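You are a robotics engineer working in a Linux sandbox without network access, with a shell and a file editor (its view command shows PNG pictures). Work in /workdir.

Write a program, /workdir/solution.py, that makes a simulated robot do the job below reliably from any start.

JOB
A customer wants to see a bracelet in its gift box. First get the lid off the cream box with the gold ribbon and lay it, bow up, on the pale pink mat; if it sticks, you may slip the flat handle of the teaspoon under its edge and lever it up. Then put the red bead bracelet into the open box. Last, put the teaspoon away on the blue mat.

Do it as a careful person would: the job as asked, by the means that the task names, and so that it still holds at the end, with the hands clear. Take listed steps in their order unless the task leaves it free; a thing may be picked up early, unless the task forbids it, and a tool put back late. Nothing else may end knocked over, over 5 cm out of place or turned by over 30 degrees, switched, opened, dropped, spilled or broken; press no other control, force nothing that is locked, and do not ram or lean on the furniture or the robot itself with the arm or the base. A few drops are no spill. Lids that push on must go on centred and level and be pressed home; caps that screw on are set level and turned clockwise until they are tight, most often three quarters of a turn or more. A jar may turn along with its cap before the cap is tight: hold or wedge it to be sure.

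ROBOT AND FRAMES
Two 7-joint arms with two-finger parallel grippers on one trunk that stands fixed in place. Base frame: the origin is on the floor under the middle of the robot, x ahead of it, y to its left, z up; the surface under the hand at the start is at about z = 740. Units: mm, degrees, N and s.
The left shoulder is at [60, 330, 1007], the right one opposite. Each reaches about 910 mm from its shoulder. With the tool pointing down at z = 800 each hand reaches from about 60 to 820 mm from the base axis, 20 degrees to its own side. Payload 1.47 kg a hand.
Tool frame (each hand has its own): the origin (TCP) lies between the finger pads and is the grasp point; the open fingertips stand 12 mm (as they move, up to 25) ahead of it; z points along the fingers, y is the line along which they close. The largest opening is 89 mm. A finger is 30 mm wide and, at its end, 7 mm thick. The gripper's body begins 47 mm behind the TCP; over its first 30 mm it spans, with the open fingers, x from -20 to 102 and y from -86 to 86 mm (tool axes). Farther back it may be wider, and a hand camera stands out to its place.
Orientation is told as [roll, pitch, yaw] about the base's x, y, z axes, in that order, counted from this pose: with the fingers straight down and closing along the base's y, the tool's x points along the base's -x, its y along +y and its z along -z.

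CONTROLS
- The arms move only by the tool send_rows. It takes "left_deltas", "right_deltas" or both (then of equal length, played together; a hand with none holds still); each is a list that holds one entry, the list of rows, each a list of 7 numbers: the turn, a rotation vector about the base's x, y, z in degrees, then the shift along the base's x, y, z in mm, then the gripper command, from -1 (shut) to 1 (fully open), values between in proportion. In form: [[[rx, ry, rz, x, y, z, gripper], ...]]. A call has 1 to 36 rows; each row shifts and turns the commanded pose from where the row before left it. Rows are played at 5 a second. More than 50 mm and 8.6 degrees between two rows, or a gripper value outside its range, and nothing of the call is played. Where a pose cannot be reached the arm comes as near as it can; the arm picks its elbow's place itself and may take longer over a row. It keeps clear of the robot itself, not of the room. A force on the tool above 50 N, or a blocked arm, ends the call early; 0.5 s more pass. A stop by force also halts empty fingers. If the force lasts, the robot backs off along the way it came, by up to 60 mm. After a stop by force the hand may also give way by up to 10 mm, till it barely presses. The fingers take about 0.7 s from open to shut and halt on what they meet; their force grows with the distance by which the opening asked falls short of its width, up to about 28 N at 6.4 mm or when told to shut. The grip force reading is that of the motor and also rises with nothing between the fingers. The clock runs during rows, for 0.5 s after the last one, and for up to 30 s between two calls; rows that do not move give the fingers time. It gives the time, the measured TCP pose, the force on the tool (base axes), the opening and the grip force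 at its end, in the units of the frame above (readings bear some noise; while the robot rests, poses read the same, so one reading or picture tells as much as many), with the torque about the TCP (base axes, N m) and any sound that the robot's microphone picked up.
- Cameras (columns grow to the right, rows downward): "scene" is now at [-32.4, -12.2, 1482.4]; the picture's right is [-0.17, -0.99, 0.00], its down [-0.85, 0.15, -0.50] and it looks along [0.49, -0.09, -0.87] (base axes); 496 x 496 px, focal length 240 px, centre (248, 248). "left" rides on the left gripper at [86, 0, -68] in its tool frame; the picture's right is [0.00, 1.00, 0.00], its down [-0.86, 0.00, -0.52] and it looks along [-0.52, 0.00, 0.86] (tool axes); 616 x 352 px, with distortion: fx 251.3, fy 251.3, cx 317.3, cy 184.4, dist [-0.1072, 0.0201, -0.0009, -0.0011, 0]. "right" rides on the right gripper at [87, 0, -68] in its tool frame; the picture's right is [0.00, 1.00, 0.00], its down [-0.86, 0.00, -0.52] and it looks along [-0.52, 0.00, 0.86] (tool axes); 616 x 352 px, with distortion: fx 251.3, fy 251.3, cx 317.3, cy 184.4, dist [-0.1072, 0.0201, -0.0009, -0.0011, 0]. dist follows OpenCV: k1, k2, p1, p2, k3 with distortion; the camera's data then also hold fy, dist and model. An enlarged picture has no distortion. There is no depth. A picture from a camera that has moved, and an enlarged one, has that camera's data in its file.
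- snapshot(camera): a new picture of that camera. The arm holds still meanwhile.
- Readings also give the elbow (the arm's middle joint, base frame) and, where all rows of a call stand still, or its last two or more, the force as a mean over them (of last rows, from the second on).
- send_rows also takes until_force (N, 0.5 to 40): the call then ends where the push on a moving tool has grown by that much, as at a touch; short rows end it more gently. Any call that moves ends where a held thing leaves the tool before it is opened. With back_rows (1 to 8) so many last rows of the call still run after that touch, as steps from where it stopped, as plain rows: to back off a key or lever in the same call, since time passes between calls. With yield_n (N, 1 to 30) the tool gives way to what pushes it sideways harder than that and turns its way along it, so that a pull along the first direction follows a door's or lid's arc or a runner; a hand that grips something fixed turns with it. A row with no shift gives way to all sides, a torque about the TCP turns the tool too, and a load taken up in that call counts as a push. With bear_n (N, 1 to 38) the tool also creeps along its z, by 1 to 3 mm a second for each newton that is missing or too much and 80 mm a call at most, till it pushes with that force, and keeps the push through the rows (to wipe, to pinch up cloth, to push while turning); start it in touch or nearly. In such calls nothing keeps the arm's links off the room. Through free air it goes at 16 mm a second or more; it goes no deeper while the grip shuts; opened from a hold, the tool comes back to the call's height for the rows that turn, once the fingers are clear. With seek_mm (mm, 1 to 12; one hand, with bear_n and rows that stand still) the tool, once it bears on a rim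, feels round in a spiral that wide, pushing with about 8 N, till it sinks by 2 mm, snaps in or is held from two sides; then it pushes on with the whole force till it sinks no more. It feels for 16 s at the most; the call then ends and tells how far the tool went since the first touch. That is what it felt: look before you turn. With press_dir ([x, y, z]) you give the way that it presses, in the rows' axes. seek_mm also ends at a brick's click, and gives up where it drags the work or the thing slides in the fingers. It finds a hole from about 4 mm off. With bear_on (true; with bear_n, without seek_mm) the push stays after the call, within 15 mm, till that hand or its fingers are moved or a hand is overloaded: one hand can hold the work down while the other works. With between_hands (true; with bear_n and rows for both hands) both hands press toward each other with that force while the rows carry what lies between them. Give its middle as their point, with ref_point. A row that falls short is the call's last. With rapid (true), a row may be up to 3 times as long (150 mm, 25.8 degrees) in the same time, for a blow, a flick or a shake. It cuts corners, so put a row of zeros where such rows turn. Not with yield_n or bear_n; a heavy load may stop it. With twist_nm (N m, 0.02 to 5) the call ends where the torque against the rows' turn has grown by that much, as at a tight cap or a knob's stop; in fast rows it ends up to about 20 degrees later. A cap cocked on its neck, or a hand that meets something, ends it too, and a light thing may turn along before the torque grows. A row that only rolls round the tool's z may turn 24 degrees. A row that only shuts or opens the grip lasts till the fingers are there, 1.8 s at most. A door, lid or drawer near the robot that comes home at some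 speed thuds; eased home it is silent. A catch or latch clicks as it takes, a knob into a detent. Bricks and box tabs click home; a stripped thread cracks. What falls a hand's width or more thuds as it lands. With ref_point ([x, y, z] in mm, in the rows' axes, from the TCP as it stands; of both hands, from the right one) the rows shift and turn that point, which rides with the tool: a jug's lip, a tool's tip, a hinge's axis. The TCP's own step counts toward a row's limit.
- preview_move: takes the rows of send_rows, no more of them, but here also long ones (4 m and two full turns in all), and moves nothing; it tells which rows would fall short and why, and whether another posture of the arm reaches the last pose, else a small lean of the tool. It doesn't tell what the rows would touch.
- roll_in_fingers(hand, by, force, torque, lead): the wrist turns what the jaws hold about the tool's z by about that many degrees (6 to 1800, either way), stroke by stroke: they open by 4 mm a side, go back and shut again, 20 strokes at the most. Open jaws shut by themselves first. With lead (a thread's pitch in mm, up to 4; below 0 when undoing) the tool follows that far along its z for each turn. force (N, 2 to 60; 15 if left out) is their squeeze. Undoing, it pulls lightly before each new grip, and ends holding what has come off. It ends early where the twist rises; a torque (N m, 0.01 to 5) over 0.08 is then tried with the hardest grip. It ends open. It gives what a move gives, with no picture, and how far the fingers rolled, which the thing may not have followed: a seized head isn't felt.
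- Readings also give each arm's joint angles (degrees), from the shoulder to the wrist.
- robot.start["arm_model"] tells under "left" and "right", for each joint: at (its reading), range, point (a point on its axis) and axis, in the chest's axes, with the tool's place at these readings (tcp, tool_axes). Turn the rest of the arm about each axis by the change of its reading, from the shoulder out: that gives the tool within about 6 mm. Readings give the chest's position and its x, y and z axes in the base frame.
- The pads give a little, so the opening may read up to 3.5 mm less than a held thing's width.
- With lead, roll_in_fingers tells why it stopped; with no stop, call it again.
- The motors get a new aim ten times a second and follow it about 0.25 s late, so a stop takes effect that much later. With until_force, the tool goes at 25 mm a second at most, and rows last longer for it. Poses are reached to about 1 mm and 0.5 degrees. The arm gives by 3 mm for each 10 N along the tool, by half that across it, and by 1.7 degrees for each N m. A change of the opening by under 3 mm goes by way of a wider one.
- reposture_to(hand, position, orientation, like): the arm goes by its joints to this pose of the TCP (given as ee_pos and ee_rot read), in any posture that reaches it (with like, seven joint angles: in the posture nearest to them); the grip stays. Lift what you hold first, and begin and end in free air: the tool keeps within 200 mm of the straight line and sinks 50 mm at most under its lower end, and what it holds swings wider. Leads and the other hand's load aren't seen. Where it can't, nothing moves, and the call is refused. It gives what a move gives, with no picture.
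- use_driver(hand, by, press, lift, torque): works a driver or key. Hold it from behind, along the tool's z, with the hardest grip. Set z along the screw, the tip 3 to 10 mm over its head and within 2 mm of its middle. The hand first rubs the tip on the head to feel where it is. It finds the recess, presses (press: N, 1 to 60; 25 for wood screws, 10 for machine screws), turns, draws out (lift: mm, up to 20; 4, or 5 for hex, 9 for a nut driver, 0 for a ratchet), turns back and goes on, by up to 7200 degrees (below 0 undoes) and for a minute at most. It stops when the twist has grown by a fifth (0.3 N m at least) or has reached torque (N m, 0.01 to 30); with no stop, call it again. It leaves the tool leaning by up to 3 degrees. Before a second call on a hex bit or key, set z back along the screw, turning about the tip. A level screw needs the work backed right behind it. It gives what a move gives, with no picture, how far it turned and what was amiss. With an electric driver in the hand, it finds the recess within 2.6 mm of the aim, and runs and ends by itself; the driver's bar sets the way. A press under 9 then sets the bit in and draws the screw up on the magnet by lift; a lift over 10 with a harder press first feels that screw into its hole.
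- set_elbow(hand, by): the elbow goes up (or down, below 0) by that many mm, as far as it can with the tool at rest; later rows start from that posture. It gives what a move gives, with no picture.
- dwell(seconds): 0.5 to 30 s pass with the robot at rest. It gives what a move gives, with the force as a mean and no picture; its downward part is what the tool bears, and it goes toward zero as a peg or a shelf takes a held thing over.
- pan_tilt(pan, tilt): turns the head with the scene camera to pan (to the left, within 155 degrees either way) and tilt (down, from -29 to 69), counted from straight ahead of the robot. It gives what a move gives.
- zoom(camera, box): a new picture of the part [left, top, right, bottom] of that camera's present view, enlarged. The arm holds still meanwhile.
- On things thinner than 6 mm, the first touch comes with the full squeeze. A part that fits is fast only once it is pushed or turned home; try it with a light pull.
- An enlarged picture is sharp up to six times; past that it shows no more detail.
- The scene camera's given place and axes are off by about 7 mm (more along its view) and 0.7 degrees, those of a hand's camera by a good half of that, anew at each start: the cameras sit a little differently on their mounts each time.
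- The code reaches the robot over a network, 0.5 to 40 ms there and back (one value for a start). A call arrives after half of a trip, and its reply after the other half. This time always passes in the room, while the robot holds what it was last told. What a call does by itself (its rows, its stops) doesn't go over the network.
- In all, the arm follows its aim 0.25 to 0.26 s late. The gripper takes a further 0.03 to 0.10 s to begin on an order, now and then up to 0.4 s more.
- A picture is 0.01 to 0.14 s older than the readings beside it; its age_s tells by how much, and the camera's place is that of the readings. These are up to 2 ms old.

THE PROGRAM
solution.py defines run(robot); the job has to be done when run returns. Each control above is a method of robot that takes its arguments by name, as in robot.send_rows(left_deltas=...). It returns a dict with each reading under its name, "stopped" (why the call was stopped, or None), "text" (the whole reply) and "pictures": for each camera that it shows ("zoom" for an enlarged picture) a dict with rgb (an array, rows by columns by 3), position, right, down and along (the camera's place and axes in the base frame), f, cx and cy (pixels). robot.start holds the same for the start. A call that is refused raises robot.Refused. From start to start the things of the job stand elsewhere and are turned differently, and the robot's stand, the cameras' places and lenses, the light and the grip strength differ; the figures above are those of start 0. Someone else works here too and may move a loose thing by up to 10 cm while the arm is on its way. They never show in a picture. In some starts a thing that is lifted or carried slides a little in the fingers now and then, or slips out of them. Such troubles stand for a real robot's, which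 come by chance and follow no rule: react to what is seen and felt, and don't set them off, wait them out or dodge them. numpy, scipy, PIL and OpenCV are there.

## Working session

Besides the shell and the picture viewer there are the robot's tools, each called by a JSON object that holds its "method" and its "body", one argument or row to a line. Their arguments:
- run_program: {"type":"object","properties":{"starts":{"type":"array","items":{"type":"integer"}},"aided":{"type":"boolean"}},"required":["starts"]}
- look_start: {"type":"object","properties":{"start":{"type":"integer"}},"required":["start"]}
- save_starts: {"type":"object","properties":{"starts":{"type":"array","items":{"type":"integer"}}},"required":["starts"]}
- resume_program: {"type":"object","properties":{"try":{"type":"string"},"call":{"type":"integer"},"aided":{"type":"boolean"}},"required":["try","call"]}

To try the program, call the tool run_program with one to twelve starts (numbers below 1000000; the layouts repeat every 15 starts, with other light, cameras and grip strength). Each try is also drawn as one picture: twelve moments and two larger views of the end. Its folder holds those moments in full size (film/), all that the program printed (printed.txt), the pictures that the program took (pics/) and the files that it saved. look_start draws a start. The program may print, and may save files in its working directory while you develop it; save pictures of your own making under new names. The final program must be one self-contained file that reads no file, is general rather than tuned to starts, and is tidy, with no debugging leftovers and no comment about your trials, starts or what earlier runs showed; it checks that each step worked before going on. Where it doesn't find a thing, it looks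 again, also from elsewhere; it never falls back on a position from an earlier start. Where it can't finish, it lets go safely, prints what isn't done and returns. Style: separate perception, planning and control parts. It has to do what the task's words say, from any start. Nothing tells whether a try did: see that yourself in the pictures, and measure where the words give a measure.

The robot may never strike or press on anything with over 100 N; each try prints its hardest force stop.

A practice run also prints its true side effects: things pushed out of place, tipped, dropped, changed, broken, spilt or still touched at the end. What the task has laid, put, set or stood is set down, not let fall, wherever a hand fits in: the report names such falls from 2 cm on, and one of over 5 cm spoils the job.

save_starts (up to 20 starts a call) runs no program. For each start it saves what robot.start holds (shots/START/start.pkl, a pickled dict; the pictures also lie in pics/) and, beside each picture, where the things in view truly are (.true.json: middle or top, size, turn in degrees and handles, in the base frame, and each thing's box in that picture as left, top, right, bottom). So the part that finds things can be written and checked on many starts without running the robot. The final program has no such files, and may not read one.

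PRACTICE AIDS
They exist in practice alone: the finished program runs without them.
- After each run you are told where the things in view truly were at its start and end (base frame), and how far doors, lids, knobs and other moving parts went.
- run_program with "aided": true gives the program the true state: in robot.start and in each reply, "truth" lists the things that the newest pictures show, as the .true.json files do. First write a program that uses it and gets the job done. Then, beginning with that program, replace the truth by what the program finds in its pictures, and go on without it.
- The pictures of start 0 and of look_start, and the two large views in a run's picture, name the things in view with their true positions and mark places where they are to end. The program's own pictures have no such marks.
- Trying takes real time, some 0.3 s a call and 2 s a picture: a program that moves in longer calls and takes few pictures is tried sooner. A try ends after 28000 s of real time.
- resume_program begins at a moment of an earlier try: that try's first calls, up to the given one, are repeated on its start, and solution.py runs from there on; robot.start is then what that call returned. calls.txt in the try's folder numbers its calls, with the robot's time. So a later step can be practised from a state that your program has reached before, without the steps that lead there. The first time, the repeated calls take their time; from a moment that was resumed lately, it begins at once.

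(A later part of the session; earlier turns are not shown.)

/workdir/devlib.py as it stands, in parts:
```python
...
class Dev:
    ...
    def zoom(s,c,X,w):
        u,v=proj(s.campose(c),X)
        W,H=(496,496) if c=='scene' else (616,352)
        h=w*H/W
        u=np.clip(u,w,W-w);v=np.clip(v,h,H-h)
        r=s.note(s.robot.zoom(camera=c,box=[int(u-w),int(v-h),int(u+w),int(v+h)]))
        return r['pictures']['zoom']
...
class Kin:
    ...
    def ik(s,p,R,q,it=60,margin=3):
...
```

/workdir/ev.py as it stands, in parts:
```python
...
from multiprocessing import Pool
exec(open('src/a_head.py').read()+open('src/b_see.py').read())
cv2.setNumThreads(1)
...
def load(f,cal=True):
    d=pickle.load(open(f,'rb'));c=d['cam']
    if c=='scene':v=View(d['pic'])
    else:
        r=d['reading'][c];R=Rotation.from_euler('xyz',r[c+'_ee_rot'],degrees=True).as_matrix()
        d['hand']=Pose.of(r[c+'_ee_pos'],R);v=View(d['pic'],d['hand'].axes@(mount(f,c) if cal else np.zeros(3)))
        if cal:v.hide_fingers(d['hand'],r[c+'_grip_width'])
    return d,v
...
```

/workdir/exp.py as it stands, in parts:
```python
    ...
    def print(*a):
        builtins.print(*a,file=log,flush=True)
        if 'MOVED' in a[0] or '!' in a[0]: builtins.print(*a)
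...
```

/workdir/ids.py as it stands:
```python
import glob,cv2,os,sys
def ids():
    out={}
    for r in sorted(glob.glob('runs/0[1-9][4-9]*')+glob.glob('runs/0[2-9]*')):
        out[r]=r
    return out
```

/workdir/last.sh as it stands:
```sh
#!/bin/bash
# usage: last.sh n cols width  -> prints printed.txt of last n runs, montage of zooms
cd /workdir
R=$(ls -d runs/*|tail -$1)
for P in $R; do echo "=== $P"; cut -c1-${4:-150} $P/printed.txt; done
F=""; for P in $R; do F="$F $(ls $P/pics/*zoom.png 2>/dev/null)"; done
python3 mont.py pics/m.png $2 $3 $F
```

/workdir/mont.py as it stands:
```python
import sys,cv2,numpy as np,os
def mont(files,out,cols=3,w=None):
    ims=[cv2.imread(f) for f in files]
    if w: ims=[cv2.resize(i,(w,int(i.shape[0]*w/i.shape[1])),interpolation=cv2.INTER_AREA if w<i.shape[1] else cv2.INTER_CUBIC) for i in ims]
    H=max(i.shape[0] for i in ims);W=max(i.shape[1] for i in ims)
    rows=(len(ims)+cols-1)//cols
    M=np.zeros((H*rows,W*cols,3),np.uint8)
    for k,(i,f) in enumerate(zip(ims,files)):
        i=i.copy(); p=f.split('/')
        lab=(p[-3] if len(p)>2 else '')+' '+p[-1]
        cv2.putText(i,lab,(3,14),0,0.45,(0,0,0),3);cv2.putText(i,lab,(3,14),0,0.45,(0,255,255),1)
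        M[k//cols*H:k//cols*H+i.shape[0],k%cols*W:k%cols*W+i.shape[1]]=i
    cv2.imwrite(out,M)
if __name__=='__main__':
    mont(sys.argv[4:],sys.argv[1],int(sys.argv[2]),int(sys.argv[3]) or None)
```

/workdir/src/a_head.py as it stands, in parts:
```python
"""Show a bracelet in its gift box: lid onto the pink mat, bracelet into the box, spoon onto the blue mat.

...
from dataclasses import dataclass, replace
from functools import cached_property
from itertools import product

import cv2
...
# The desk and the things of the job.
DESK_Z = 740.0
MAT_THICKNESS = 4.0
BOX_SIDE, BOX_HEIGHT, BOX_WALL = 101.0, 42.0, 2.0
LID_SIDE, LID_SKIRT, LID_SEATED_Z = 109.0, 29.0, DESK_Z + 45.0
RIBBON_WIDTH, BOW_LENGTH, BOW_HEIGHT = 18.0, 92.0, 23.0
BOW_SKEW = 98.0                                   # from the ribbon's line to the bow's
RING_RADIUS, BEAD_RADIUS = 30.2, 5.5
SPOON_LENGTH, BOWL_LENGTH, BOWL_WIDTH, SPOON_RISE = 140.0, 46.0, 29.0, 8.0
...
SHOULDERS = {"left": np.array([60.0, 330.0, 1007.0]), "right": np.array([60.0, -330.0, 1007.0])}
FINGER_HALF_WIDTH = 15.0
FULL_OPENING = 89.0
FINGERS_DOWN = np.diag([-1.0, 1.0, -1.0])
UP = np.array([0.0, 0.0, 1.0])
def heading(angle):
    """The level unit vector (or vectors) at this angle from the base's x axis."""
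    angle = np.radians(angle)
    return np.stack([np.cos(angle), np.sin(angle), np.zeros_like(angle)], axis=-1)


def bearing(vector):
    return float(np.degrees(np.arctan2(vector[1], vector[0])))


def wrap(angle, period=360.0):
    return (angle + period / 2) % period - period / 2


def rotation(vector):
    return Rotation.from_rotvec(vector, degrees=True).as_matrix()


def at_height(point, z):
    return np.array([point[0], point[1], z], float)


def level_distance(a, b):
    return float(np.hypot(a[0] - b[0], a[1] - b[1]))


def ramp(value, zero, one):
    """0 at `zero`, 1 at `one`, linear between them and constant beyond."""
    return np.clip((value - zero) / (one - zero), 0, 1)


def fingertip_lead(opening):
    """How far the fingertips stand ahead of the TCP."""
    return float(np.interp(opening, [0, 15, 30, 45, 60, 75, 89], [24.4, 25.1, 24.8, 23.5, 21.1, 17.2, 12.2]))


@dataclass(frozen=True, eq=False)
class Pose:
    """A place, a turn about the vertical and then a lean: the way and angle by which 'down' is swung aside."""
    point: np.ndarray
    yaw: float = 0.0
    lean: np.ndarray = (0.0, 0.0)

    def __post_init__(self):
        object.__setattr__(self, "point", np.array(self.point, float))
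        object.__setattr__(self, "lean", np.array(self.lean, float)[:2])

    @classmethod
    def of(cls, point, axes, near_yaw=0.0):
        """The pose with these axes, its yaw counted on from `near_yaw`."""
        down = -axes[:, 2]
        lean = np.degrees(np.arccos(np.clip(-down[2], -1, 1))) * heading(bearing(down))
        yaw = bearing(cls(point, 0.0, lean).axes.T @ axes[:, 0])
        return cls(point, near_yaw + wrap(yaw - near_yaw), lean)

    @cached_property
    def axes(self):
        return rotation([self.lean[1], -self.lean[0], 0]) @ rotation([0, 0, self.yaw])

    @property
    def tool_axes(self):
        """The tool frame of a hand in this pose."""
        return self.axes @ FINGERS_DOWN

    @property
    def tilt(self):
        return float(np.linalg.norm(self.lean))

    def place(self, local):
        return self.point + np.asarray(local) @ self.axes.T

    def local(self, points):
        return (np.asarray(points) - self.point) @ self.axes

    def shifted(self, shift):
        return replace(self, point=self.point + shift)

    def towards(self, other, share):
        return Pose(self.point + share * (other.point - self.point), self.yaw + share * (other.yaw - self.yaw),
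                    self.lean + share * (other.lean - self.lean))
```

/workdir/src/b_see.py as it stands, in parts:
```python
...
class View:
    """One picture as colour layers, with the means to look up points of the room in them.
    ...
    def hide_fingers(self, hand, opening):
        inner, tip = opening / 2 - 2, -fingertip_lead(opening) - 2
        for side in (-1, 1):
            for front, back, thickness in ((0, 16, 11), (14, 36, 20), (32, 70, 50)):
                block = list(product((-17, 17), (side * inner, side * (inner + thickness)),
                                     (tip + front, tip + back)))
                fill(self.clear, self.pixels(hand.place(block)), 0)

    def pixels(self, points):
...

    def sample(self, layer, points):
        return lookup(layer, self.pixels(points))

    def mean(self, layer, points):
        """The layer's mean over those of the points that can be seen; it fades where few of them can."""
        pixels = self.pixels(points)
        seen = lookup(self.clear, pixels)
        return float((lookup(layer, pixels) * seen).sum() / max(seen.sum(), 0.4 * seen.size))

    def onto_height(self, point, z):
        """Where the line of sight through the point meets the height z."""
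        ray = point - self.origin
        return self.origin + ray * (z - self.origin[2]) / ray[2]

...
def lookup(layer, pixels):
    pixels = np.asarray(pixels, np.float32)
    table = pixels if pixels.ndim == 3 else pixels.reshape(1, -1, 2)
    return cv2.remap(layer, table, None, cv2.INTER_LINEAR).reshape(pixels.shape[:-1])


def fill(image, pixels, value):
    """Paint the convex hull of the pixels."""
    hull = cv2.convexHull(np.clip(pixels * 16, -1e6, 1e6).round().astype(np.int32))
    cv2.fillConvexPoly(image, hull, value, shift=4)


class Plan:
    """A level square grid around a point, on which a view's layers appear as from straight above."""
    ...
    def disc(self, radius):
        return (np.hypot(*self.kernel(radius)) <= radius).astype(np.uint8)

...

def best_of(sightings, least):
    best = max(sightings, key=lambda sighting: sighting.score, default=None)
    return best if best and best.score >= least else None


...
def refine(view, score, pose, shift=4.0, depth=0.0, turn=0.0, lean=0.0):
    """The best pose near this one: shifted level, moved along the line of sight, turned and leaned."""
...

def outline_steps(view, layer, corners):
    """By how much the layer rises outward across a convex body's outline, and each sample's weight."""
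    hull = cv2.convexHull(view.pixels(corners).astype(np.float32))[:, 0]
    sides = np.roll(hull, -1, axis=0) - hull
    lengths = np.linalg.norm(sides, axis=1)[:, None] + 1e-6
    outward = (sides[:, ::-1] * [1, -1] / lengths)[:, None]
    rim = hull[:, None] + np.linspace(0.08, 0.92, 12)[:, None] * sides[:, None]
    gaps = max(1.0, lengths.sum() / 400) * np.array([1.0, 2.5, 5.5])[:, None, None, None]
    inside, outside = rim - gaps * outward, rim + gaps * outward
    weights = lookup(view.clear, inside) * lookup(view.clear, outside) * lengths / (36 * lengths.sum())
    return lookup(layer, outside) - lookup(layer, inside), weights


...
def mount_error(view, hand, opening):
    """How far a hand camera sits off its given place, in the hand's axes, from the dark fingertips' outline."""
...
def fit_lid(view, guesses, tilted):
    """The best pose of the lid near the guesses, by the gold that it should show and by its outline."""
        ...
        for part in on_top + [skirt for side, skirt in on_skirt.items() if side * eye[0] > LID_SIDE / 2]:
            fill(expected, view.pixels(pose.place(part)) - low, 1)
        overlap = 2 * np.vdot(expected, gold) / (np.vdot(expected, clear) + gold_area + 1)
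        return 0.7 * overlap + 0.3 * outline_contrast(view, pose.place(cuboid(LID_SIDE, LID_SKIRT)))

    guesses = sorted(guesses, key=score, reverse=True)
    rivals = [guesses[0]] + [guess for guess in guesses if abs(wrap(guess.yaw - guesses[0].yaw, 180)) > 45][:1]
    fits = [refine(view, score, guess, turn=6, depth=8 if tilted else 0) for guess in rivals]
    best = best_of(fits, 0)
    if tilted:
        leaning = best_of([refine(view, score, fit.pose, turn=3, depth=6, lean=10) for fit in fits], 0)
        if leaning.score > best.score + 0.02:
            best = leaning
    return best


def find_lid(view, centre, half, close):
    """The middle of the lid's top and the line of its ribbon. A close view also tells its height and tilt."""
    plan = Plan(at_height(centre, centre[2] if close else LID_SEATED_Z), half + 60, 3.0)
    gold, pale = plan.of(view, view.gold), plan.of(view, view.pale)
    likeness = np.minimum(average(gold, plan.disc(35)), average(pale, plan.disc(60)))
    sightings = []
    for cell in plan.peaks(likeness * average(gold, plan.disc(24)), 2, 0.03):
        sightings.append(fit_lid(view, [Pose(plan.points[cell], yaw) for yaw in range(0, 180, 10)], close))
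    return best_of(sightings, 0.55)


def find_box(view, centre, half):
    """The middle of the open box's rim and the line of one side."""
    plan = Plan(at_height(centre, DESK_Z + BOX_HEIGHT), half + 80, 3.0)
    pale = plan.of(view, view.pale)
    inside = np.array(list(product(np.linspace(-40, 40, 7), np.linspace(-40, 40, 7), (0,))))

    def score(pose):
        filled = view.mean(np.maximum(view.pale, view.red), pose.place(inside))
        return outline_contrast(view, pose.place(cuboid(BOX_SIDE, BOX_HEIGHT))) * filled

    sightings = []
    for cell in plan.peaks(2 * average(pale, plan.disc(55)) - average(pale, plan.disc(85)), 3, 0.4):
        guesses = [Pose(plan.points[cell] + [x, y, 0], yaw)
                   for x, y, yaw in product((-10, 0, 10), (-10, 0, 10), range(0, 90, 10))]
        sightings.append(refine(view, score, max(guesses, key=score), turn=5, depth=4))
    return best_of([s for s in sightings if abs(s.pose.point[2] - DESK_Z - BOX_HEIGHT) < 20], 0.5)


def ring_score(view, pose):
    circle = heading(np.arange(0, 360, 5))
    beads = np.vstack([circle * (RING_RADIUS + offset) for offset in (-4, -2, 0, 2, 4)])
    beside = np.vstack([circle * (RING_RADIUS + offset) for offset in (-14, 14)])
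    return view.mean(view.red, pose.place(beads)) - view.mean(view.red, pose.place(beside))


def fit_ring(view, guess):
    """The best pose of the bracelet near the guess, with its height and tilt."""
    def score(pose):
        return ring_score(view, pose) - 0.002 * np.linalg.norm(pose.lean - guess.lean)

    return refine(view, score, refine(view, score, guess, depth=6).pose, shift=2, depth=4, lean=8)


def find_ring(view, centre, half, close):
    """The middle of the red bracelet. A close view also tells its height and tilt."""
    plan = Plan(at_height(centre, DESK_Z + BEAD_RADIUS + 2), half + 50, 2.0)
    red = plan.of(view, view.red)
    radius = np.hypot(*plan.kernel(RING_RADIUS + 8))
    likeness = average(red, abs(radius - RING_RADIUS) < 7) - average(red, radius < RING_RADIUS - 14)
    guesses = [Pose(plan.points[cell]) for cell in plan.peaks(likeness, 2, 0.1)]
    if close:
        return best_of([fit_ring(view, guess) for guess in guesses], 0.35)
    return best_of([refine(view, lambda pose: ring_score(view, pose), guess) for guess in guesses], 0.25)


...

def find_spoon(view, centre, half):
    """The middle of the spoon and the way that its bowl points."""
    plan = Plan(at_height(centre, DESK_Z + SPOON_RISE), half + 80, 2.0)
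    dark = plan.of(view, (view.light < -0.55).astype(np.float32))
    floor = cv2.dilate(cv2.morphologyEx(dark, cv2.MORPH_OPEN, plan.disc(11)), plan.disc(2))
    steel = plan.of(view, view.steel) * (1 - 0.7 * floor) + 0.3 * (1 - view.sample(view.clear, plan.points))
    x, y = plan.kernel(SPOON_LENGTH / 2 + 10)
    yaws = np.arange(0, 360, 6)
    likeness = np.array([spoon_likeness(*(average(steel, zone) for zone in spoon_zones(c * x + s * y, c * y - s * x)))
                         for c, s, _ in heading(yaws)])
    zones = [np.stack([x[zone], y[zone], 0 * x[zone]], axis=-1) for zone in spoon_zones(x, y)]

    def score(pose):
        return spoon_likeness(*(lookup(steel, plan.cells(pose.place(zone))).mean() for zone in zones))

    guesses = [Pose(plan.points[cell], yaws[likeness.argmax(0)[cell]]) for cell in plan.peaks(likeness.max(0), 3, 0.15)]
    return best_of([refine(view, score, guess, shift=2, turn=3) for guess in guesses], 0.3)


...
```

View /workdir/start0/pics/000_scene.png

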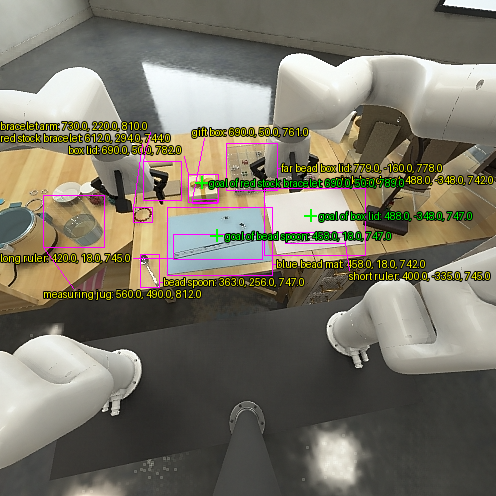

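```bash
cd /workdir; python -c "
import pickle,numpy as np
s=pickle.load(open('shots/0/start.pkl','rb'))
print(s.keys())
print(s['arm_model']['left'])
print(s['arm_model']['right'])
import json
for t in json.load(open('shots/0/pics/000_scene.true.json'))[:60] if isinstance(json.load(open('shots/0/pics/000_scene.true.json')),list) else []:
    print({k:v for k,v in t.items() if k in('name','centre','size','yaw')})
"; ls shots/0/pics; ls runs/015_start113; cat runs/015_start113/calls.txt | head -20
```

```text
dict_keys(['stopped', 'text', 't', 'left_ee_pos', 'left_ee_rot', 'left_force', 'left_moment', 'left_grip_width', 'left_grip_force', 'left_joint angles', 'left_elbow', 'right_ee_pos', 'right_ee_rot', 'right_force', 'right_moment', 'right_grip_width', 'right_grip_force', 'right_joint angles', 'right_elbow', 'chest position', 'chest axes', 'head pan, tilt', 'pictures', 'arm_model'])
{'at': [38.69, -17.29, -15.09, 125.63, -4.69, 71.17, -154.2], 'range': [[-175.0, 175.0], [-116.0, 118.0], [-175.0, 175.0], [-3.0, 181.0], [-175.0, 175.0], [-95.0, 178.0], [-175.0, 175.0]], 'point': [[60.0, 330.0, 0.0], [60.0, 330.0, 0.0], [-8.0, 384.4, 279.8], [38.3, 364.9, 294.8], [355.5, 218.8, 257.3], [355.5, 218.8, 257.3], [423.9, 185.7, 160.3]], 'axis': [[0.0, 0.0, -1.0], [0.6251, 0.7805, 0.0], [0.232, -0.1858, -0.9548], [0.4096, 0.909, -0.0774], [-0.8523, 0.4115, 0.3229], [0.4348, 0.9005, 0.0], [0.0001, 0.0, 1.0]], 'slides': [False, False, False, False, False, False, False], 'tcp': [423.9, 185.7, 10.5], 'tool_axes': [[-1.0, -0.0005, 0.0001], [-0.0005, 1.0, 0.0], [-0.0001, 0.0, -1.0]]}
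{'at': [81.84, -26.71, -50.34, 124.65, -21.09, 74.22, -139.33], 'range': [[-175.0, 175.0], [-116.0, 118.0], [-175.0, 175.0], [-3.0, 181.0], [-175.0, 175.0], [-95.0, 178.0], [-175.0, 175.0]], 'point': [[60.0, -330.0, 0.0], [60.0, -330.0, 0.0], [41.3, -460.4, 261.7], [85.6, -436.5, 276.8], [368.5, -229.9, 253.3], [368.5, -229.9, 253.3], [426.2, -180.3, 156.3]], 'axis': [[0.0, 0.0, 1.0], [-0.9899, 0.1419, 0.0], [-0.0638, -0.445, 0.8933], [-0.5343, 0.7712, 0.346], [0.7296, 0.6275, -0.2719], [-0.6521, 0.7582, -0.0002], [0.0002, -0.0001, -1.0]], 'slides': [False, False, False, False, False, False, False], 'tcp': [426.2, -180.4, 6.5], 'tool_axes': [[-1.0, -0.0005, -0.0002], [-0.0005, 1.0, -0.0001], [0.0002, -0.0001, -1.0]]}
000_left.json
000_left.png
000_left.true.json
000_right.json
000_right.png
000_right.true.json
000_scene.json
000_scene.png
000_scene.true.json
calls.txt
film
film.png
pics
printed.txt
solution.py
1 3.0 s send_rows
2 4.7 s send_rows
3 4.7 s snapshot
4 4.7 s zoom
5 4.8 s snapshot
6 4.8 s snapshot
7 9.5 s send_rows
8 11.6 s send_rows
9 11.6 s snapshot
10 11.7 s zoom
11 13.4 s send_rows
12 14.3 s send_rows
13 14.3 s snapshot
14 14.4 s zoom
15 15.5 s send_rows
16 15.5 s snapshot
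17 17.3 s send_rows
18 18.0 s send_rows
19 18.0 s snapshot
20 19.0 s send_rows
```

```bash
cd /workdir; cat > t_reach.py <<'EOF'
import pickle
exec(open('src/a_head.py').read())
from devlib import Kin
np.set_printoptions(precision=0,suppress=True,linewidth=170)
def need(side,pose):
    z=pose.tool_axes[:,2];v=pose.point-246.8*z-SHOULDERS[side];a=v@z
    return np.hypot(np.linalg.norm(v-a*z)-76,a)
for B in [(590,50),(690,50),(740,50),(740,100),(790,0),(790,50),(790,100)]:
    out=[]
    for psi,be in [(0,25),(5,25),(10,25),(10,32),(10,38),(15,32),(15,38),(18,40),(12,42),(15,45)]:
        f=heading(98+psi+180);G=Pose([*B,786+15*np.sin(np.radians(be))],98+psi,be*f);G=G.shifted(9*be/38*f+25*G.axes[:,2])
        out.append('%d,%d:%d/%d'%(psi,be,need('left',G),need('left',G.shifted([0,0,60]))))
    print(B,*out)
s=pickle.load(open('shots/0/start.pkl','rb'))
for side,sg in(('left',1),('right',-1)):
    K=Kin(s,side)
    for p,rel,sl in[((320,330*sg,1180),180,0),((700,50*sg,980),180,31),((450,-20*sg,980),335,0),((300,280*sg,770),200,0),((500,250*sg,770),20,0)]:
        az=bearing(np.array(p)-SHOULDERS[side]);P=Pose(p,az+sg*rel,sl*heading(az))
        like=[-sg*az,0,0,100,0,70,rel-176]
        q,e=K.ik(P.point,P.tool_axes,like,200);print(side,p,rel,np.array(like),q,round(e,1))
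EOF
python t_reach.py
```

```text
(590, 50) 0,25:468/474 5,25:460/466 10,25:453/459 10,32:438/441 10,38:427/428 15,32:429/433 15,38:417/418 18,40:409/408 12,42:416/416 15,45:406/404
(690, 50) 0,25:563/569 5,25:555/560 10,25:548/553 10,32:533/536 10,38:523/524 15,32:525/528 15,38:513/514 18,40:504/504 12,42:513/513 15,45:502/501
(740, 50) 0,25:612/616 5,25:603/608 10,25:596/600 10,32:582/585 10,38:572/573 15,32:573/576 15,38:562/562 18,40:552/552 12,42:561/561 15,45:551/550
(740, 100) 0,25:601/606 5,25:592/597 10,25:584/589 10,32:571/575 10,38:562/564 15,32:562/565 15,38:552/553 18,40:542/543 12,42:553/553 15,45:542/541
(790, 0) 0,25:674/678 5,25:666/670 10,25:658/662 10,32:643/646 10,38:633/634 15,32:635/637 15,38:623/624 18,40:614/614 12,42:622/622 15,45:611/610
(790, 50) 0,25:660/665 5,25:652/656 10,25:644/648 10,32:630/633 10,38:621/622 15,32:621/624 15,38:610/611 18,40:601/601 12,42:610/610 15,45:600/598
(790, 100) 0,25:650/654 5,25:641/646 10,25:633/637 10,32:621/624 10,38:612/613 15,32:611/614 15,38:601/602 18,40:592/592 12,42:602/602 15,45:591/591
left (320, 330, 1180) 180 [ -0.   0.   0. 100.   0.  70.   4.] [  0. -37.  -0. 113.  -0. 103.   0.] 0.1
left (700, 50, 980) 180 [ 24.   0.   0. 100.   0.  70.   4.] [23. 24.  0. 95. -0. 30.  0.] 0.1
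left (450, -20, 980) 335 [ 42.   0.   0. 100.   0.  70. 159.] [ 42.  10.  -0. 103.   0.  67. 155.] 0.0
left (300, 280, 770) 200 [ 12.   0.   0. 100.   0.  70.  24.] [ 12. -17.  -0. 174.  -0.  23.  20.] 0.1
left (500, 250, 770) 20 [  10.    0.    0.  100.    0.   70. -156.] [  10.   16.    0.  134.   -0.   30. -160.] 0.0
right (320, -330, 1180) 180 [  0.   0.   0. 100.   0.  70.   4.] [  0. -37.  -0. 113.  -0. 103.   0.] 0.1
right (700, -50, 980) 180 [ 24.   0.   0. 100.   0.  70.   4.] [23. 24.  0. 95. -0. 30.  0.] 0.1
right (450, 20, 980) 335 [ 42.   0.   0. 100.   0.  70. 159.] [ 42.  10.  -0. 103.   0.  67. 155.] 0.0
right (300, -280, 770) 200 [ 12.   0.   0. 100.   0.  70.  24.] [ 12. -17.  -0. 174.  -0.  23.  20.] 0.1
right (500, -250, 770) 20 [  10.    0.    0.  100.    0.   70. -156.] [  10.   16.    0.  134.   -0.   30. -160.] 0.0
```

```bash
cd /workdir; ls data | grep pkl | sed 's/.*_[0-9][0-9]_//' | sort | uniq -c | tr '\n' ' '; (timeout 500 python ev.py spoon '*spoonnear' '*spoonlow' '*spoonfarz' '*spoonput2' ; timeout 200 python ev.py box '*ringcarry' '*ringover' '*ringput2z') 2>&1 | cut -c1-170
```

```text
     14 boxfar.pkl      14 boxfarz.pkl      14 end.pkl      14 lidat.pkl      14 lidfar.pkl      14 lidfarz.pkl      14 lidheld.pkl      12 lidlow.pkl      14 lidnear.pkl      14 lidnearz.pkl      26 lidplace.pkl      14 lidput.pkl      14 lidput2.pkl      14 lidput3.pkl      14 lifted.pkl      14 ringat.pkl      14 ringcarry.pkl      14 ringfar.pkl      14 ringfarz.pkl      14 ringheld.pkl      16 ringin.pkl      12 ringin2.pkl      12 ringlow.pkl      14 ringnear.pkl      12 ringnearz.pkl      16 ringover.pkl      14 ringput.pkl      14 ringput2.pkl      14 ringput2z.pkl      14 spoonat.pkl      14 spooncarry.pkl      14 spoonfar.pkl      14 spoonfarz.pkl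      14 spoonheld.pkl      13 spoonlow.pkl      15 spoonnear.pkl      13 spoonnearz.pkl      14 spoonput.pkl      14 spoonput2.pkl      42 survey.pkl      14 surveyz.pkl *spoonnear 14 / 14 mean [ 0.2 -0.6  1.   0.3  0. ] sd [1.1 1.2 0.  0.7 0. ] max [2.  3.5 1.  2.  0. ] score 0.72 0.86 t 0.6
*spoonlow 11 / 12 mean [ 0.2 -0.4  1.   0.3  0. ] sd [1.1 1.3 0.  0.7 0. ] max [2.1 3.2 1.  2.1 0. ] score 0.77 0.86 t 0.6
    BAD s113r15_39_spoonlow [ -61.8   18.3    1.  -179.6    0. ] 0.32 tilt 13 
*spoonfarz 13 / 13 mean [ 0.7 -0.3  1.   0.5  0. ] sd [1.6 1.6 0.  0.6 0. ] max [3.  3.5 1.  1.4 0. ] score 0.73 0.89 t 0.6
*spoonput2 11 / 13 mean [ 0.8 -0.4 -2.6  0.   0. ] sd [1.2 1.8 1.1 0.7 0. ] max [2.  3.5 3.  1.4 0. ] score 0.54 0.91 t 0.6
    BAD s108r15_43_spoonput2 None None tilt 5 
    BAD s2r14_37_spoonput2 None None tilt 18 
*ringcarry 11 / 13 mean [ 3.2  0.5 -2.1  0.1  0. ] sd [1.6 1.2 1.  0.5 0. ] max [6.1 2.7 3.9 1.  0. ] score 0.67 0.75 t 0.1
    BAD s111r15_27_ringcarry None None tilt 0 
    BAD s113r15_27_ringcarry None None tilt 0 
*ringover 13 / 15 mean [ 1.3 -0.3 -0.4  0.   0. ] sd [1.6 2.3 3.5 0.5 0. ] max [4.7 5.5 7.8 1.  0. ] score 0.59 0.91 t 0.1
    BAD s113r15_28_ringover None None tilt 0 
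    BAD s113r15_29_ringover None None tilt 0 
*ringput2z 11 / 13 mean [ 1.  -0.2 -3.   0.1  0. ] sd [1.3 1.2 0.7 0.5 0. ] max [2.8 2.4 4.4 0.9 0. ] score 0.93 0.96 t 0.1
    BAD s111r15_34_ringput2z None None tilt 0 
    BAD s113r15_34_ringput2z None None tilt 0 
```

```bash
cd /workdir; cp -r src src_v0; python - <<'EOF'
import re
a=open('src/a_head.py').read()
a=a.replace("from functools import cached_property\nfrom itertools import product\n","from functools import cached_property, partial\nfrom itertools import pairwise, product\nfrom typing import Callable\n")
a=a.replace('''DESK_Z = 740.0
MAT_THICKNESS = 4.0
BOX_SIDE, BOX_HEIGHT, BOX_WALL = 101.0, 42.0, 2.0
LID_SIDE, LID_SKIRT, LID_SEATED_Z = 109.0, 29.0, DESK_Z + 45.0
''','''DESK_Z = 740.0
MAT_Z = DESK_Z + 4.0
BOX_SIDE, BOX_HEIGHT, BOX_WALL = 101.0, 42.0, 2.0
RIM_Z = DESK_Z + BOX_HEIGHT
LID_SIDE, LID_SKIRT, LID_SEATED_Z = 109.0, 29.0, RIM_Z + 3.0
''')
a=a.replace('''FINGER_HALF_WIDTH = 15.0
''','''HANDED = {"left": 1, "right": -1}
WRIST_SETBACK, WRIST_OFFSET, FULL_REACH = 247.0, 76.0, 648.0
CAMERA_PLACE, CAMERA_SLANT = np.array([-86.0, 0.0, 68.0]), 31.0       # in the axes of the hand's Pose
CAMERA_CHIN = np.array([[-102.0, -35.0, 47.0], [-102.0, 35.0, 47.0]])
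FINGER_HALF_WIDTH = 15.0
''')
a=a.replace('''    def shifted(self, shift):
''','''    def carrying(self, inner):
        """The pose of a thing whose pose in these axes is `inner`."""
        return Pose.of(self.place(inner.point), self.axes @ inner.axes, self.yaw + inner.yaw)

    def relative(self, other):
        """The other pose in these axes."""
        return Pose.of(self.local(other.point), self.axes.T @ other.axes, other.yaw - self.yaw)

    def gap(self, other):
        """The distance and the angle that lie between two poses."""
        return (float(np.linalg.norm(other.point - self.point)),
                float(abs(other.yaw - self.yaw) + np.linalg.norm(other.lean - self.lean)))

    def shifted(self, shift):
''')
open('src/a_head.py','w').write(a)

b=open('src/b_see.py').read()
b=b.replace('''    def sample(self, layer, points):''','''    def window(self, centre, half):
        """The part of the picture, in its own proportions, that shows at least so much round the point."""
        size = np.array(self.clear.shape[::-1])
        reach = size * min(half * self.camera["f"] / np.linalg.norm(centre - self.origin) / size.min(), 0.5)
        middle = np.clip(self.pixels(centre), reach, size - reach)
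        return [round(edge) for edge in (*(middle - reach), *(middle + reach))]

    def sample(self, layer, points):''')
b=re.sub(r'    def onto_height.*?\n\n','',b,flags=re.S,count=1)
b=b.replace('''def best_of(sightings, least):
    best = max(sightings, key=lambda sighting: sighting.score, default=None)
    return best if best and best.score >= least else None
''','''def ranked(sightings, least=-np.inf):
    return sorted((seen for seen in sightings if seen.score >= least), key=lambda seen: -seen.score)
''')
b=b.replace('''    best = best_of(fits, 0)
    if tilted:
        leaning = best_of([refine(view, score, fit.pose, turn=3, depth=6, lean=10) for fit in fits], 0)
''','''    best = ranked(fits)[0]
    if tilted:
        leaning = ranked(refine(view, score, fit.pose, turn=3, depth=6, lean=10) for fit in fits)[0]
''')
b=b.replace("Plan(at_height(centre, centre[2] if close else LID_SEATED_Z), half + 60, 3.0)","Plan(centre, half + 60, 3.0)")
b=b.replace("return best_of(sightings, 0.55)","return ranked(sightings, 0.55)")
b=b.replace("def find_box(view, centre, half):","def find_box(view, centre, half, close):")
b=b.replace("Plan(at_height(centre, DESK_Z + BOX_HEIGHT), half + 80, 3.0)","Plan(at_height(centre, RIM_Z), half + 80, 3.0)")
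b=b.replace('''    inside = np.array(list(product(np.linspace(-40, 40, 7), np.linspace(-40, 40, 7), (0,))))
''','''    lining = np.maximum(view.pale, view.red) - view.gold
''')
b=b.replace("filled = view.mean(np.maximum(view.pale, view.red), pose.place(inside))","filled = view.mean(lining, pose.place(square(BOX_SIDE - 20)))")
b=b.replace("turn=5, depth=4))\n    return best_of([s for s in sightings if abs(s.pose.point[2] - DESK_Z - BOX_HEIGHT) < 20], 0.5)","turn=5, depth=4))\n    return ranked([seen for seen in sightings if abs(seen.pose.point[2] - RIM_Z) < (20 if close else 40)], 0.5)")
b=b.replace('''def outline_steps(''','''def square(side):
    """A level grid of points that covers a square round the origin."""
    line = np.linspace(-side / 2, side / 2, 7)
    return np.array(list(product(line, line, (0,))))


def outline_steps(''')
b=b.replace("Plan(at_height(centre, DESK_Z + BEAD_RADIUS + 2), half + 50, 2.0)","Plan(centre, half + 50, 2.0)")
b=b.replace("best_of([fit_ring(view, guess) for guess in guesses], 0.35)","ranked([fit_ring(view, guess) for guess in guesses], 0.35)")
b=b.replace("best_of([refine(view, lambda pose: ring_score(view, pose), guess) for guess in guesses], 0.25)","ranked([refine(view, partial(ring_score, view), guess) for guess in guesses], 0.25)")
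b=b.replace("def find_spoon(view, centre, half):","def find_spoon(view, centre, half, close):")
b=b.replace("Plan(at_height(centre, DESK_Z + SPOON_RISE), half + 80, 2.0)","Plan(centre, half + 80, 2.0)")
b=b.replace("best_of([refine(view, score, guess, shift=2, turn=3) for guess in guesses], 0.3)","ranked([refine(view, score, guess, shift=2, turn=3) for guess in guesses], 0.45 if close else 0.3)")
i=b.index('@dataclass(frozen=True, eq=False)\nclass Mat')
b=b[:i]+'''@dataclass(frozen=True, eq=False)
class Mat:
    plan: Plan
    corners: np.ndarray
    room: np.ndarray                                  # per cell: how far the mat's edge or a thing on it is

    @property
    def pose(self):
        return Pose(at_height(self.corners.mean(0), MAT_Z))

    def room_at(self, points):
        return lookup(self.room, self.plan.cells(points))

    def margin(self, points):
        """How far inside the mat's edge the outermost of the points lies."""
        return min(cv2.pointPolygonTest(self.corners, (float(x), float(y)), True) for x, y, _ in points)


def find_mat(colour, view, centre, half, close):
    """The mat-sized rectangles of this colour ('blue' or 'pink'), each with its free room."""
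    plan = Plan(centre, half + 200, 2.0)
    coloured = plan.of(view, getattr(view, colour)) > 0.5
    light = view.sample(view.light, plan.points)
    marks = abs(light - cv2.GaussianBlur(light, (0, 0), 2.5)) > 0.04
    patches = cv2.morphologyEx(coloured.astype(np.uint8), cv2.MORPH_OPEN, plan.disc(8))
    contours, _ = cv2.findContours(patches, cv2.RETR_EXTERNAL, cv2.CHAIN_APPROX_SIMPLE)
    mats = []
    for contour in sorted(contours, key=cv2.contourArea, reverse=True):
        rectangle = cv2.minAreaRect(contour)
        sides = np.array(rectangle[1]) * plan.step
        filled = cv2.contourArea(contour) / max(np.prod(rectangle[1]), 1)
        if sides.min() > (200 if close else 150) and sides.max() < 450 and filled > (0.75 if close else 0.6):
            cells = cv2.boxPoints(rectangle)
            free = np.zeros_like(patches)
            fill(free, cells, 1)
            room = cv2.distanceTransform(free * (coloured & ~marks), cv2.DIST_L2, 5) * plan.step
            mats.append(Mat(plan, (cells * plan.step + plan.points[0, 0, :2]).astype(np.float32), room))
    return mats


'''
open('src/b_see.py','w').write(b)
EOF
cat > src/c_plan.py <<'EOF'
# ========================================================================================== planning

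TRAVEL_Z = DESK_Z + 240                               # the hand goes from place to place above this
CARRY_Z = DESK_Z + 28                                 # a load's underside on its way over the mats
OVER_RIM_Z = RIM_Z + 13                               # a load's underside near the box
BOX_BERTH = 150.0                                     # a load that is this far from the box's middle passes it
PINCH_Z = DESK_Z + 1.5                                # the fingertips at a thing that lies on the desk

LID_BASE = square(LID_SIDE) - LID_SKIRT * UP
RING_BASE = heading(np.arange(0, 360, 30)) * (RING_RADIUS + BEAD_RADIUS) - BEAD_RADIUS * UP
SPOON_BASE = square(1.0) * [SPOON_LENGTH, BOWL_WIDTH, 0] - SPOON_RISE * UP


def azimuth(side, point):
    """The way from this arm's shoulder to the point."""
    return bearing(point - SHOULDERS[side])


def sides_near(point):
    return sorted(SHOULDERS, key=lambda side: level_distance(point, SHOULDERS[side]))


def wrist_turn(side, pose):
    """How far the hand is turned from the middle of its wrist's range."""
    return HANDED[side] * (pose.yaw - azimuth(side, pose.point)) - 180


def unwound(side, pose):
    """The same pose, its yaw counted within the wrist's range."""
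    return replace(pose, yaw=pose.yaw - HANDED[side] * 360 * round(wrist_turn(side, pose) / 360))


def reachable(side, pose, spare=22.0):
    fingers = pose.tool_axes[:, 2]
    wrist = pose.point - WRIST_SETBACK * fingers - SHOULDERS[side]
    stretch = np.hypot(np.linalg.norm(np.cross(wrist, fingers)) - WRIST_OFFSET, wrist @ fingers)
    return stretch < FULL_REACH - spare and abs(wrist_turn(side, pose)) < 165


def posture(side, pose):
    """Joint angles near those that reach the pose with the elbow up."""
    return [-HANDED[side] * azimuth(side, pose.point), 0.0, 0.0, 100.0, 0.0, 70.0, wrist_turn(side, pose)]


def rest_pose(side):
    """High up and out of the scene camera's way."""
    return Pose(SHOULDERS[side] + [260, 0, 170], HANDED[side] * 180)


def drawn_back(pose):
    """The pose, drawn back along the fingers to the height for travelling."""
    return pose.shifted(pose.axes[:, 2] * max(TRAVEL_Z - pose.point[2], 0) / pose.axes[2, 2])


def lookout(side, point, height):
    """The hand's pose whose camera looks at the point from this height, with the fingers out of its way."""
    away = azimuth(side, point)
    slant = CAMERA_SLANT * ramp(level_distance(point, SHOULDERS[side]), 300, 650)
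    hand = Pose(np.zeros(3), away + HANDED[side] * 180, slant * heading(away))
    sight = hand.axes @ rotation([0, 6 - CAMERA_SLANT, 0]) @ -UP
    return drawn_back(hand.shifted(point + sight * height / sight[2] - hand.place(CAMERA_PLACE)))


def pinch(spot, yaw, slant, way):
    """The hand's pose that has the lowest edge of the fingertips level with the spot."""
    tips = Pose(spot + FINGER_HALF_WIDTH * np.sin(np.radians(slant)) * UP, yaw, slant * heading(way))
    return tips.shifted(fingertip_lead(20) * tips.axes[:, 2])


def feasible(side, grasps):
    grasps = [unwound(side, grasp) for grasp in grasps]
    return [grasp for grasp in grasps if reachable(side, grasp) and reachable(side, grasp.shifted(50 * UP))
            and grasp.place(CAMERA_CHIN)[:, 2].min() > RIM_Z + 5]


def lid_grasps(side, lid, twisted=0.0):
    """Pinches across the bow, best first.

    The fingers slant along the bow, away from the shoulder. For a far lid they slant more and are twisted
    toward the line of the arm. That turns the box along, so what has been `twisted` before counts against it.
    """
    away = azimuth(side, lid.point) - lid.yaw
    grasps = []
    for bow in sorted((BOW_SKEW, BOW_SKEW + 180), key=lambda bow: abs(wrap(away - bow))):
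        for twist, slant in ((0, 25), (10, 25), (15, 32), (15, 38), (18, 40)):
            twist = max(twist - twisted, 0)
            way = bow + np.clip(wrap(away - bow), -twist, twist)
            grasps.append(lid.carrying(pinch(slant / 4 * heading(way) + 2.5 * UP, way + 180, slant, way)))
    return feasible(side, grasps)


def ring_grasps(side, ring):
    """Pinches with one finger inside the bracelet and one outside, best first.

    The hand keeps to the robot's side of a bracelet that lies flat, and takes one that leans by its top.
    """
    away = azimuth(side, ring.point)
    grasps = []
    for slant, turn in product((0, 12, 28), (335, 20, 295, 60, 250, 105, 205, 150)):
        yaw = away + HANDED[side] * turn
        beads = ring.place(RING_RADIUS * heading(yaw - HANDED[side] * 90 - ring.yaw))
        grasps.append(pinch(at_height(beads, max(beads[2] - 7, PINCH_Z)), yaw, slant, away))
    grasps = feasible(side, grasps)
    if ring.tilt > 18:
        grasps.sort(key=lambda grasp: grasp.tilt / 4 - grasp.point[2])
    return grasps


def spoon_grasps(side, spoon):
    """Upright pinches across the handle near the spoon's middle, best first: with the camera over the bowl."""
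    spot = at_height(spoon.place([-8, 0, 0]), PINCH_Z)
    return feasible(side, [pinch(spot, spoon.yaw + turn, 0, 0) for turn in (180, 0)])


def twist_at_bow(lid, hand):
    """By how much the shutting fingers turn the lid."""
    return wrap(lid.relative(hand).yaw - BOW_SKEW, 180)


@dataclass(frozen=True, eq=False)
class Load:
    """A thing in the fingers: its pose in the hand's axes, and the points of its underside in its own."""
    inner: Pose
    base: np.ndarray

    def underside(self, hand):
        return hand.carrying(self.inner).place(self.base)[:, 2].min()

    def raised(self, hand, z):
        """The hand, moved up or down till the load's underside is at this height."""
        return hand.shifted((z - self.underside(hand)) * UP)

    def over(self, hand, point, z):
        """The hand, shifted till the load is over the point with its underside at this height."""
        return self.raised(hand.shifted(point - hand.place(self.inner.point)), z)

    def level_hand(self, yaw):
        """A hand with this yaw that holds the load level."""
        hand = self.inner.relative(Pose(np.zeros(3)))
        return Pose(np.zeros(3), yaw - hand.yaw).carrying(hand)


def staging_point(box, distance):
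    """A place on the robot's side of the box."""
    return box - distance * heading(bearing(box))


def way_clear_of(box, hand, load):
    """The hand's poses that lift a load and, if it is at the box, take it over the rim and away from there."""
    if level_distance(hand.place(load.inner.point), box) > BOX_BERTH - 10:
        return [load.raised(hand, max(CARRY_Z, load.underside(hand) + 20))]
    return [load.raised(hand, max(OVER_RIM_Z, load.underside(hand) + 10)),
            load.over(hand, staging_point(box, BOX_BERTH), OVER_RIM_Z)]


def laying_pose(side, mat, load, yaws):
    """The hand's pose that lays the load level on the mat, with room round it and near the middle.

    `yaws` are the hand's yaws to choose from, the better ones first. None if the mat is out of reach.
    """
    spots = mat.plan.points[::3, ::3][mat.room[::3, ::3] > 5]
    if not len(spots):
        return None
    offside = np.linalg.norm(spots - mat.pose.point, axis=1)
    hands = [load.level_hand(yaw) for yaw in yaws]
    rooms = [mat.room_at(spots[:, None] + load.base @ hand.carrying(load.inner).axes.T).min(1) for hand in hands]
    merit = np.minimum(rooms, 30) - 0.05 * offside - 0.3 * np.arange(len(hands))[:, None]
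    for turn, spot in zip(*np.unravel_index(np.argsort(-merit, axis=None), merit.shape)):
        hand = unwound(side, load.over(hands[turn], spots[spot], MAT_Z))
        if reachable(side, hand, spare=10):
            return hand
    return None


def boxing_pose(side, box, load):
    """The hand's pose that holds the bracelet over the box. Its slant keeps the fingers off the far wall."""
    away = azimuth(side, box.point)
    return load.over(Pose(np.zeros(3), away + HANDED[side] * 90, 30 * heading(away)), box.point, OVER_RIM_Z)


def is_seated(lid):
    return lid.tilt < 10 and abs(lid.point[2] - LID_SEATED_Z) < 7


def lies_on(mat, pose, base):
    """Whether a thing lies level and wholly on the mat."""
    points = pose.place(base)
    return mat.margin(points) > 3 and abs(points[:, 2].mean() - MAT_Z) < 10 and pose.tilt < 12


def lies_in(box, ring):
    return abs(box.local(ring.point)[:2]).max() < 22 and ring.point[2] < RIM_Z - 18 and ring.tilt < 25


EOF
cat > src/d_ctl.py <<'EOF'
# =========================================================================================== control

ROWS_PER_CALL, ROWS_PER_SECOND = 36, 5
FREE_SPEED, CARRY_SPEED, NEAR_SPEED, TOUCH_SPEED = 200.0, 130.0, 50.0, 15.0       # mm/s
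TURN_SPEED = 35.0                                     # degrees/s
EMPTY_OPENING = 3.0


class Mishap(Exception):
    """A try at a step has gone wrong."""


class Arm:
    """One arm and its gripper. A move that is blocked, falls short or loses the load raises Mishap."""

    def __init__(self, robot, side):
        self.robot, self.side = robot, side
        self.read(robot.start, 0.0)
        self.asked = self.opening
        self.loaded = False

    def read(self, reply, near_yaw):
        axes = Rotation.from_euler("xyz", reply[f"{self.side}_ee_rot"], degrees=True).as_matrix()
        self.pose = Pose.of(reply[f"{self.side}_ee_pos"], axes, near_yaw)
        self.opening = reply[f"{self.side}_grip_width"]

    def send(self, path, **options):
        """Play the rows that lead through these poses. Returns whether the call was stopped."""
        command = float(np.clip(2 * self.asked / FULL_OPENING - 1, -1, 1))
        rows = [[*Rotation.from_matrix(end.axes @ start.axes.T).as_rotvec(degrees=True).tolist(),
                 *(end.point - start.point).tolist(), command] for start, end in pairwise(path)]
        reply = self.robot.send_rows(**{f"{self.side}_deltas": [rows]}, **options)
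        self.read(reply, (path[0].yaw + path[-1].yaw) / 2)
        if self.loaded and self.opening < EMPTY_OPENING:
            self.loaded = False
            raise Mishap("it slipped out of the fingers")
        return reply["stopped"] is not None

    def is_at(self, goal, distance, angle):
        return all(np.less(self.pose.gap(goal), (distance, angle)))

    def rows_to(self, goal, speed):
        return max(np.divide(self.pose.gap(goal), (speed, TURN_SPEED))) * ROWS_PER_SECOND

    def glide(self, goal, speed):
        count = int(np.clip(np.ceil(self.rows_to(goal, speed) * np.pi / 2), 1, ROWS_PER_CALL))
        shares = (1 - np.cos(np.linspace(0, np.pi, count + 1))) / 2
        if self.send([self.pose.towards(goal, share) for share in shares]):
            raise Mishap(f"the {self.side} arm was stopped on its way")

    def move(self, goal, speed=FREE_SPEED):
        """Go to the pose in a straight line, with a soft start and stop."""
        start = self.pose
        legs = int(self.rows_to(goal, speed) * np.pi / 2 / (ROWS_PER_CALL - 2)) + 1
        for leg in range(1, legs + 1):
            self.glide(start.towards(goal, leg / legs), speed)
        if not self.is_at(goal, 1.5, 1.5):
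            self.glide(goal, speed)
        if not self.is_at(goal, 6, 5):
            raise Mishap(f"the {self.side} arm fell short of its goal")

    def feel(self, goal, force, speed=TOUCH_SPEED):
        """Go slowly toward the pose till the hand meets something with this force. Returns whether it did."""
        start = self.pose
        legs = int(self.rows_to(goal, speed) / (ROWS_PER_CALL - 4)) + 1
        for leg in range(1, legs + 1):
            end = start.towards(goal, leg / legs)
            count = int(np.clip(np.ceil(self.rows_to(end, speed)), 1, ROWS_PER_CALL))
            if self.send([self.pose.towards(end, share) for share in np.linspace(0, 1, count + 1)], until_force=force):
                return True
        return False

    def grip(self, opening):
        self.asked = opening
        self.send([self.pose] * 2)

    def take(self, widths):
        """Shut the fingers gently on a thing whose width lies between these two."""
        self.grip(widths[1])
        self.grip(0.0)
        self.loaded = widths[0] < self.opening < widths[1]
        if not self.loaded:
            raise Mishap("the fingers missed it")

    def lower_to_touch(self):
        """Lower the hand till it or its load bears on something."""
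        if not self.feel(self.pose.shifted((DESK_Z + 15 - self.pose.point[2]) * UP), force=2):
            raise Mishap("nothing was there to set it on")

    def release(self):
        self.loaded = False
        self.grip(self.opening + 10)

    def withdraw(self):
        """Draw the empty hand back along its fingers to the height for travelling, and open it."""
        if self.pose.point[2] < TRAVEL_Z - 10:
            self.move(drawn_back(self.pose))
        if self.asked < FULL_OPENING:
            self.grip(FULL_OPENING)

    def travel(self, goal):
        """Take the empty hand to a pose high over the desk, and the arm into its elbow-up posture."""
        self.withdraw()
        if self.is_at(goal, 15, 5):
            return
        try:
            reply = self.robot.reposture_to(
                hand=self.side, position=goal.point.tolist(), like=posture(self.side, goal),
                orientation=Rotation.from_matrix(goal.axes).as_euler("xyz", degrees=True).tolist())
            self.read(reply, goal.yaw)
        except self.robot.Refused:
            self.move(goal)
        if not self.is_at(goal, 15, 5):
            raise Mishap(f"the {self.side} arm fell short of its goal")


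class Cameras:
    """Takes pictures and hands them on as views. The hand cameras are set right by the fingertips that they see."""

    def __init__(self, robot, arms):
        self.robot = robot
        self.first_views = {name: View(picture) for name, picture in robot.start["pictures"].items()}
        self.first_hands = {side: arm.pose for side, arm in arms.items()}
        self.mount_errors = {side: [] for side in arms}

    def picture(self, camera, window=None):
        if window is None:
            return self.robot.snapshot(camera=camera)["pictures"][camera]
        return self.robot.zoom(camera=camera, box=window)["pictures"]["zoom"]

    def from_head(self, centre, half):
        return View(self.picture("scene", self.first_views["scene"].window(centre, half)))

    def from_hand(self, arm, centre=None, half=None):
        """The hand camera's whole view, or its enlarged view of so much round the point."""
        window = None
        if centre is not None:
            as_at_first = self.first_hands[arm.side].place(arm.pose.local(centre))
            window = self.first_views[arm.side].window(as_at_first, half)
        errors = self.mount_errors[arm.side]
        view = View(self.picture(arm.side, window), arm.pose.axes @ np.median(errors, axis=0) if errors else 0.0)
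        view.hide_fingers(arm.pose, arm.opening)
        return view

    def calibrate(self, arm):
        errors = self.mount_errors[arm.side]
        if len(errors) < 3:
            error = mount_error(View(self.picture(arm.side)), arm.pose, arm.opening)
            if error is not None:
                errors.append(error)


EOF
cat > src/e_job.py <<'EOF'
# =============================================================================================== job

TRIES = 8
HEAD_SURVEYS = ((520, 130), (520, -300))              # together these take in what the hands can reach
HAND_SURVEYS = ((380, 260), (640, 260), (420, 10), (700, 10), (420, -330), (660, -250))


@dataclass(frozen=True, eq=False)
class Thing:
    name: str
    find: Callable
    z: float                                          # the height of its pose as it lies
    size: float                                       # how much round it a close look takes in
    look_from: float = 340.0
    base: np.ndarray = None                           # the points of its underside
    opening: float = 0.0                              # of the fingers as they come down round it
    widths: tuple = ()                                # between which the fingers halt on it


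LID = Thing("lid", find_lid, LID_SEATED_Z - 5, 160, base=LID_BASE, opening=48, widths=(11, 26))
RING = Thing("bracelet", find_ring, DESK_Z + BEAD_RADIUS + 2, 140, base=RING_BASE, opening=32, widths=(6, 21))
SPOON = Thing("spoon", find_spoon, DESK_Z + SPOON_RISE, 170, base=SPOON_BASE, opening=32, widths=(3, 17))
BOX = Thing("open box", find_box, RIM_Z, 160)
PINK_MAT = Thing("pink mat", partial(find_mat, "pink"), MAT_Z, 320, look_from=460)
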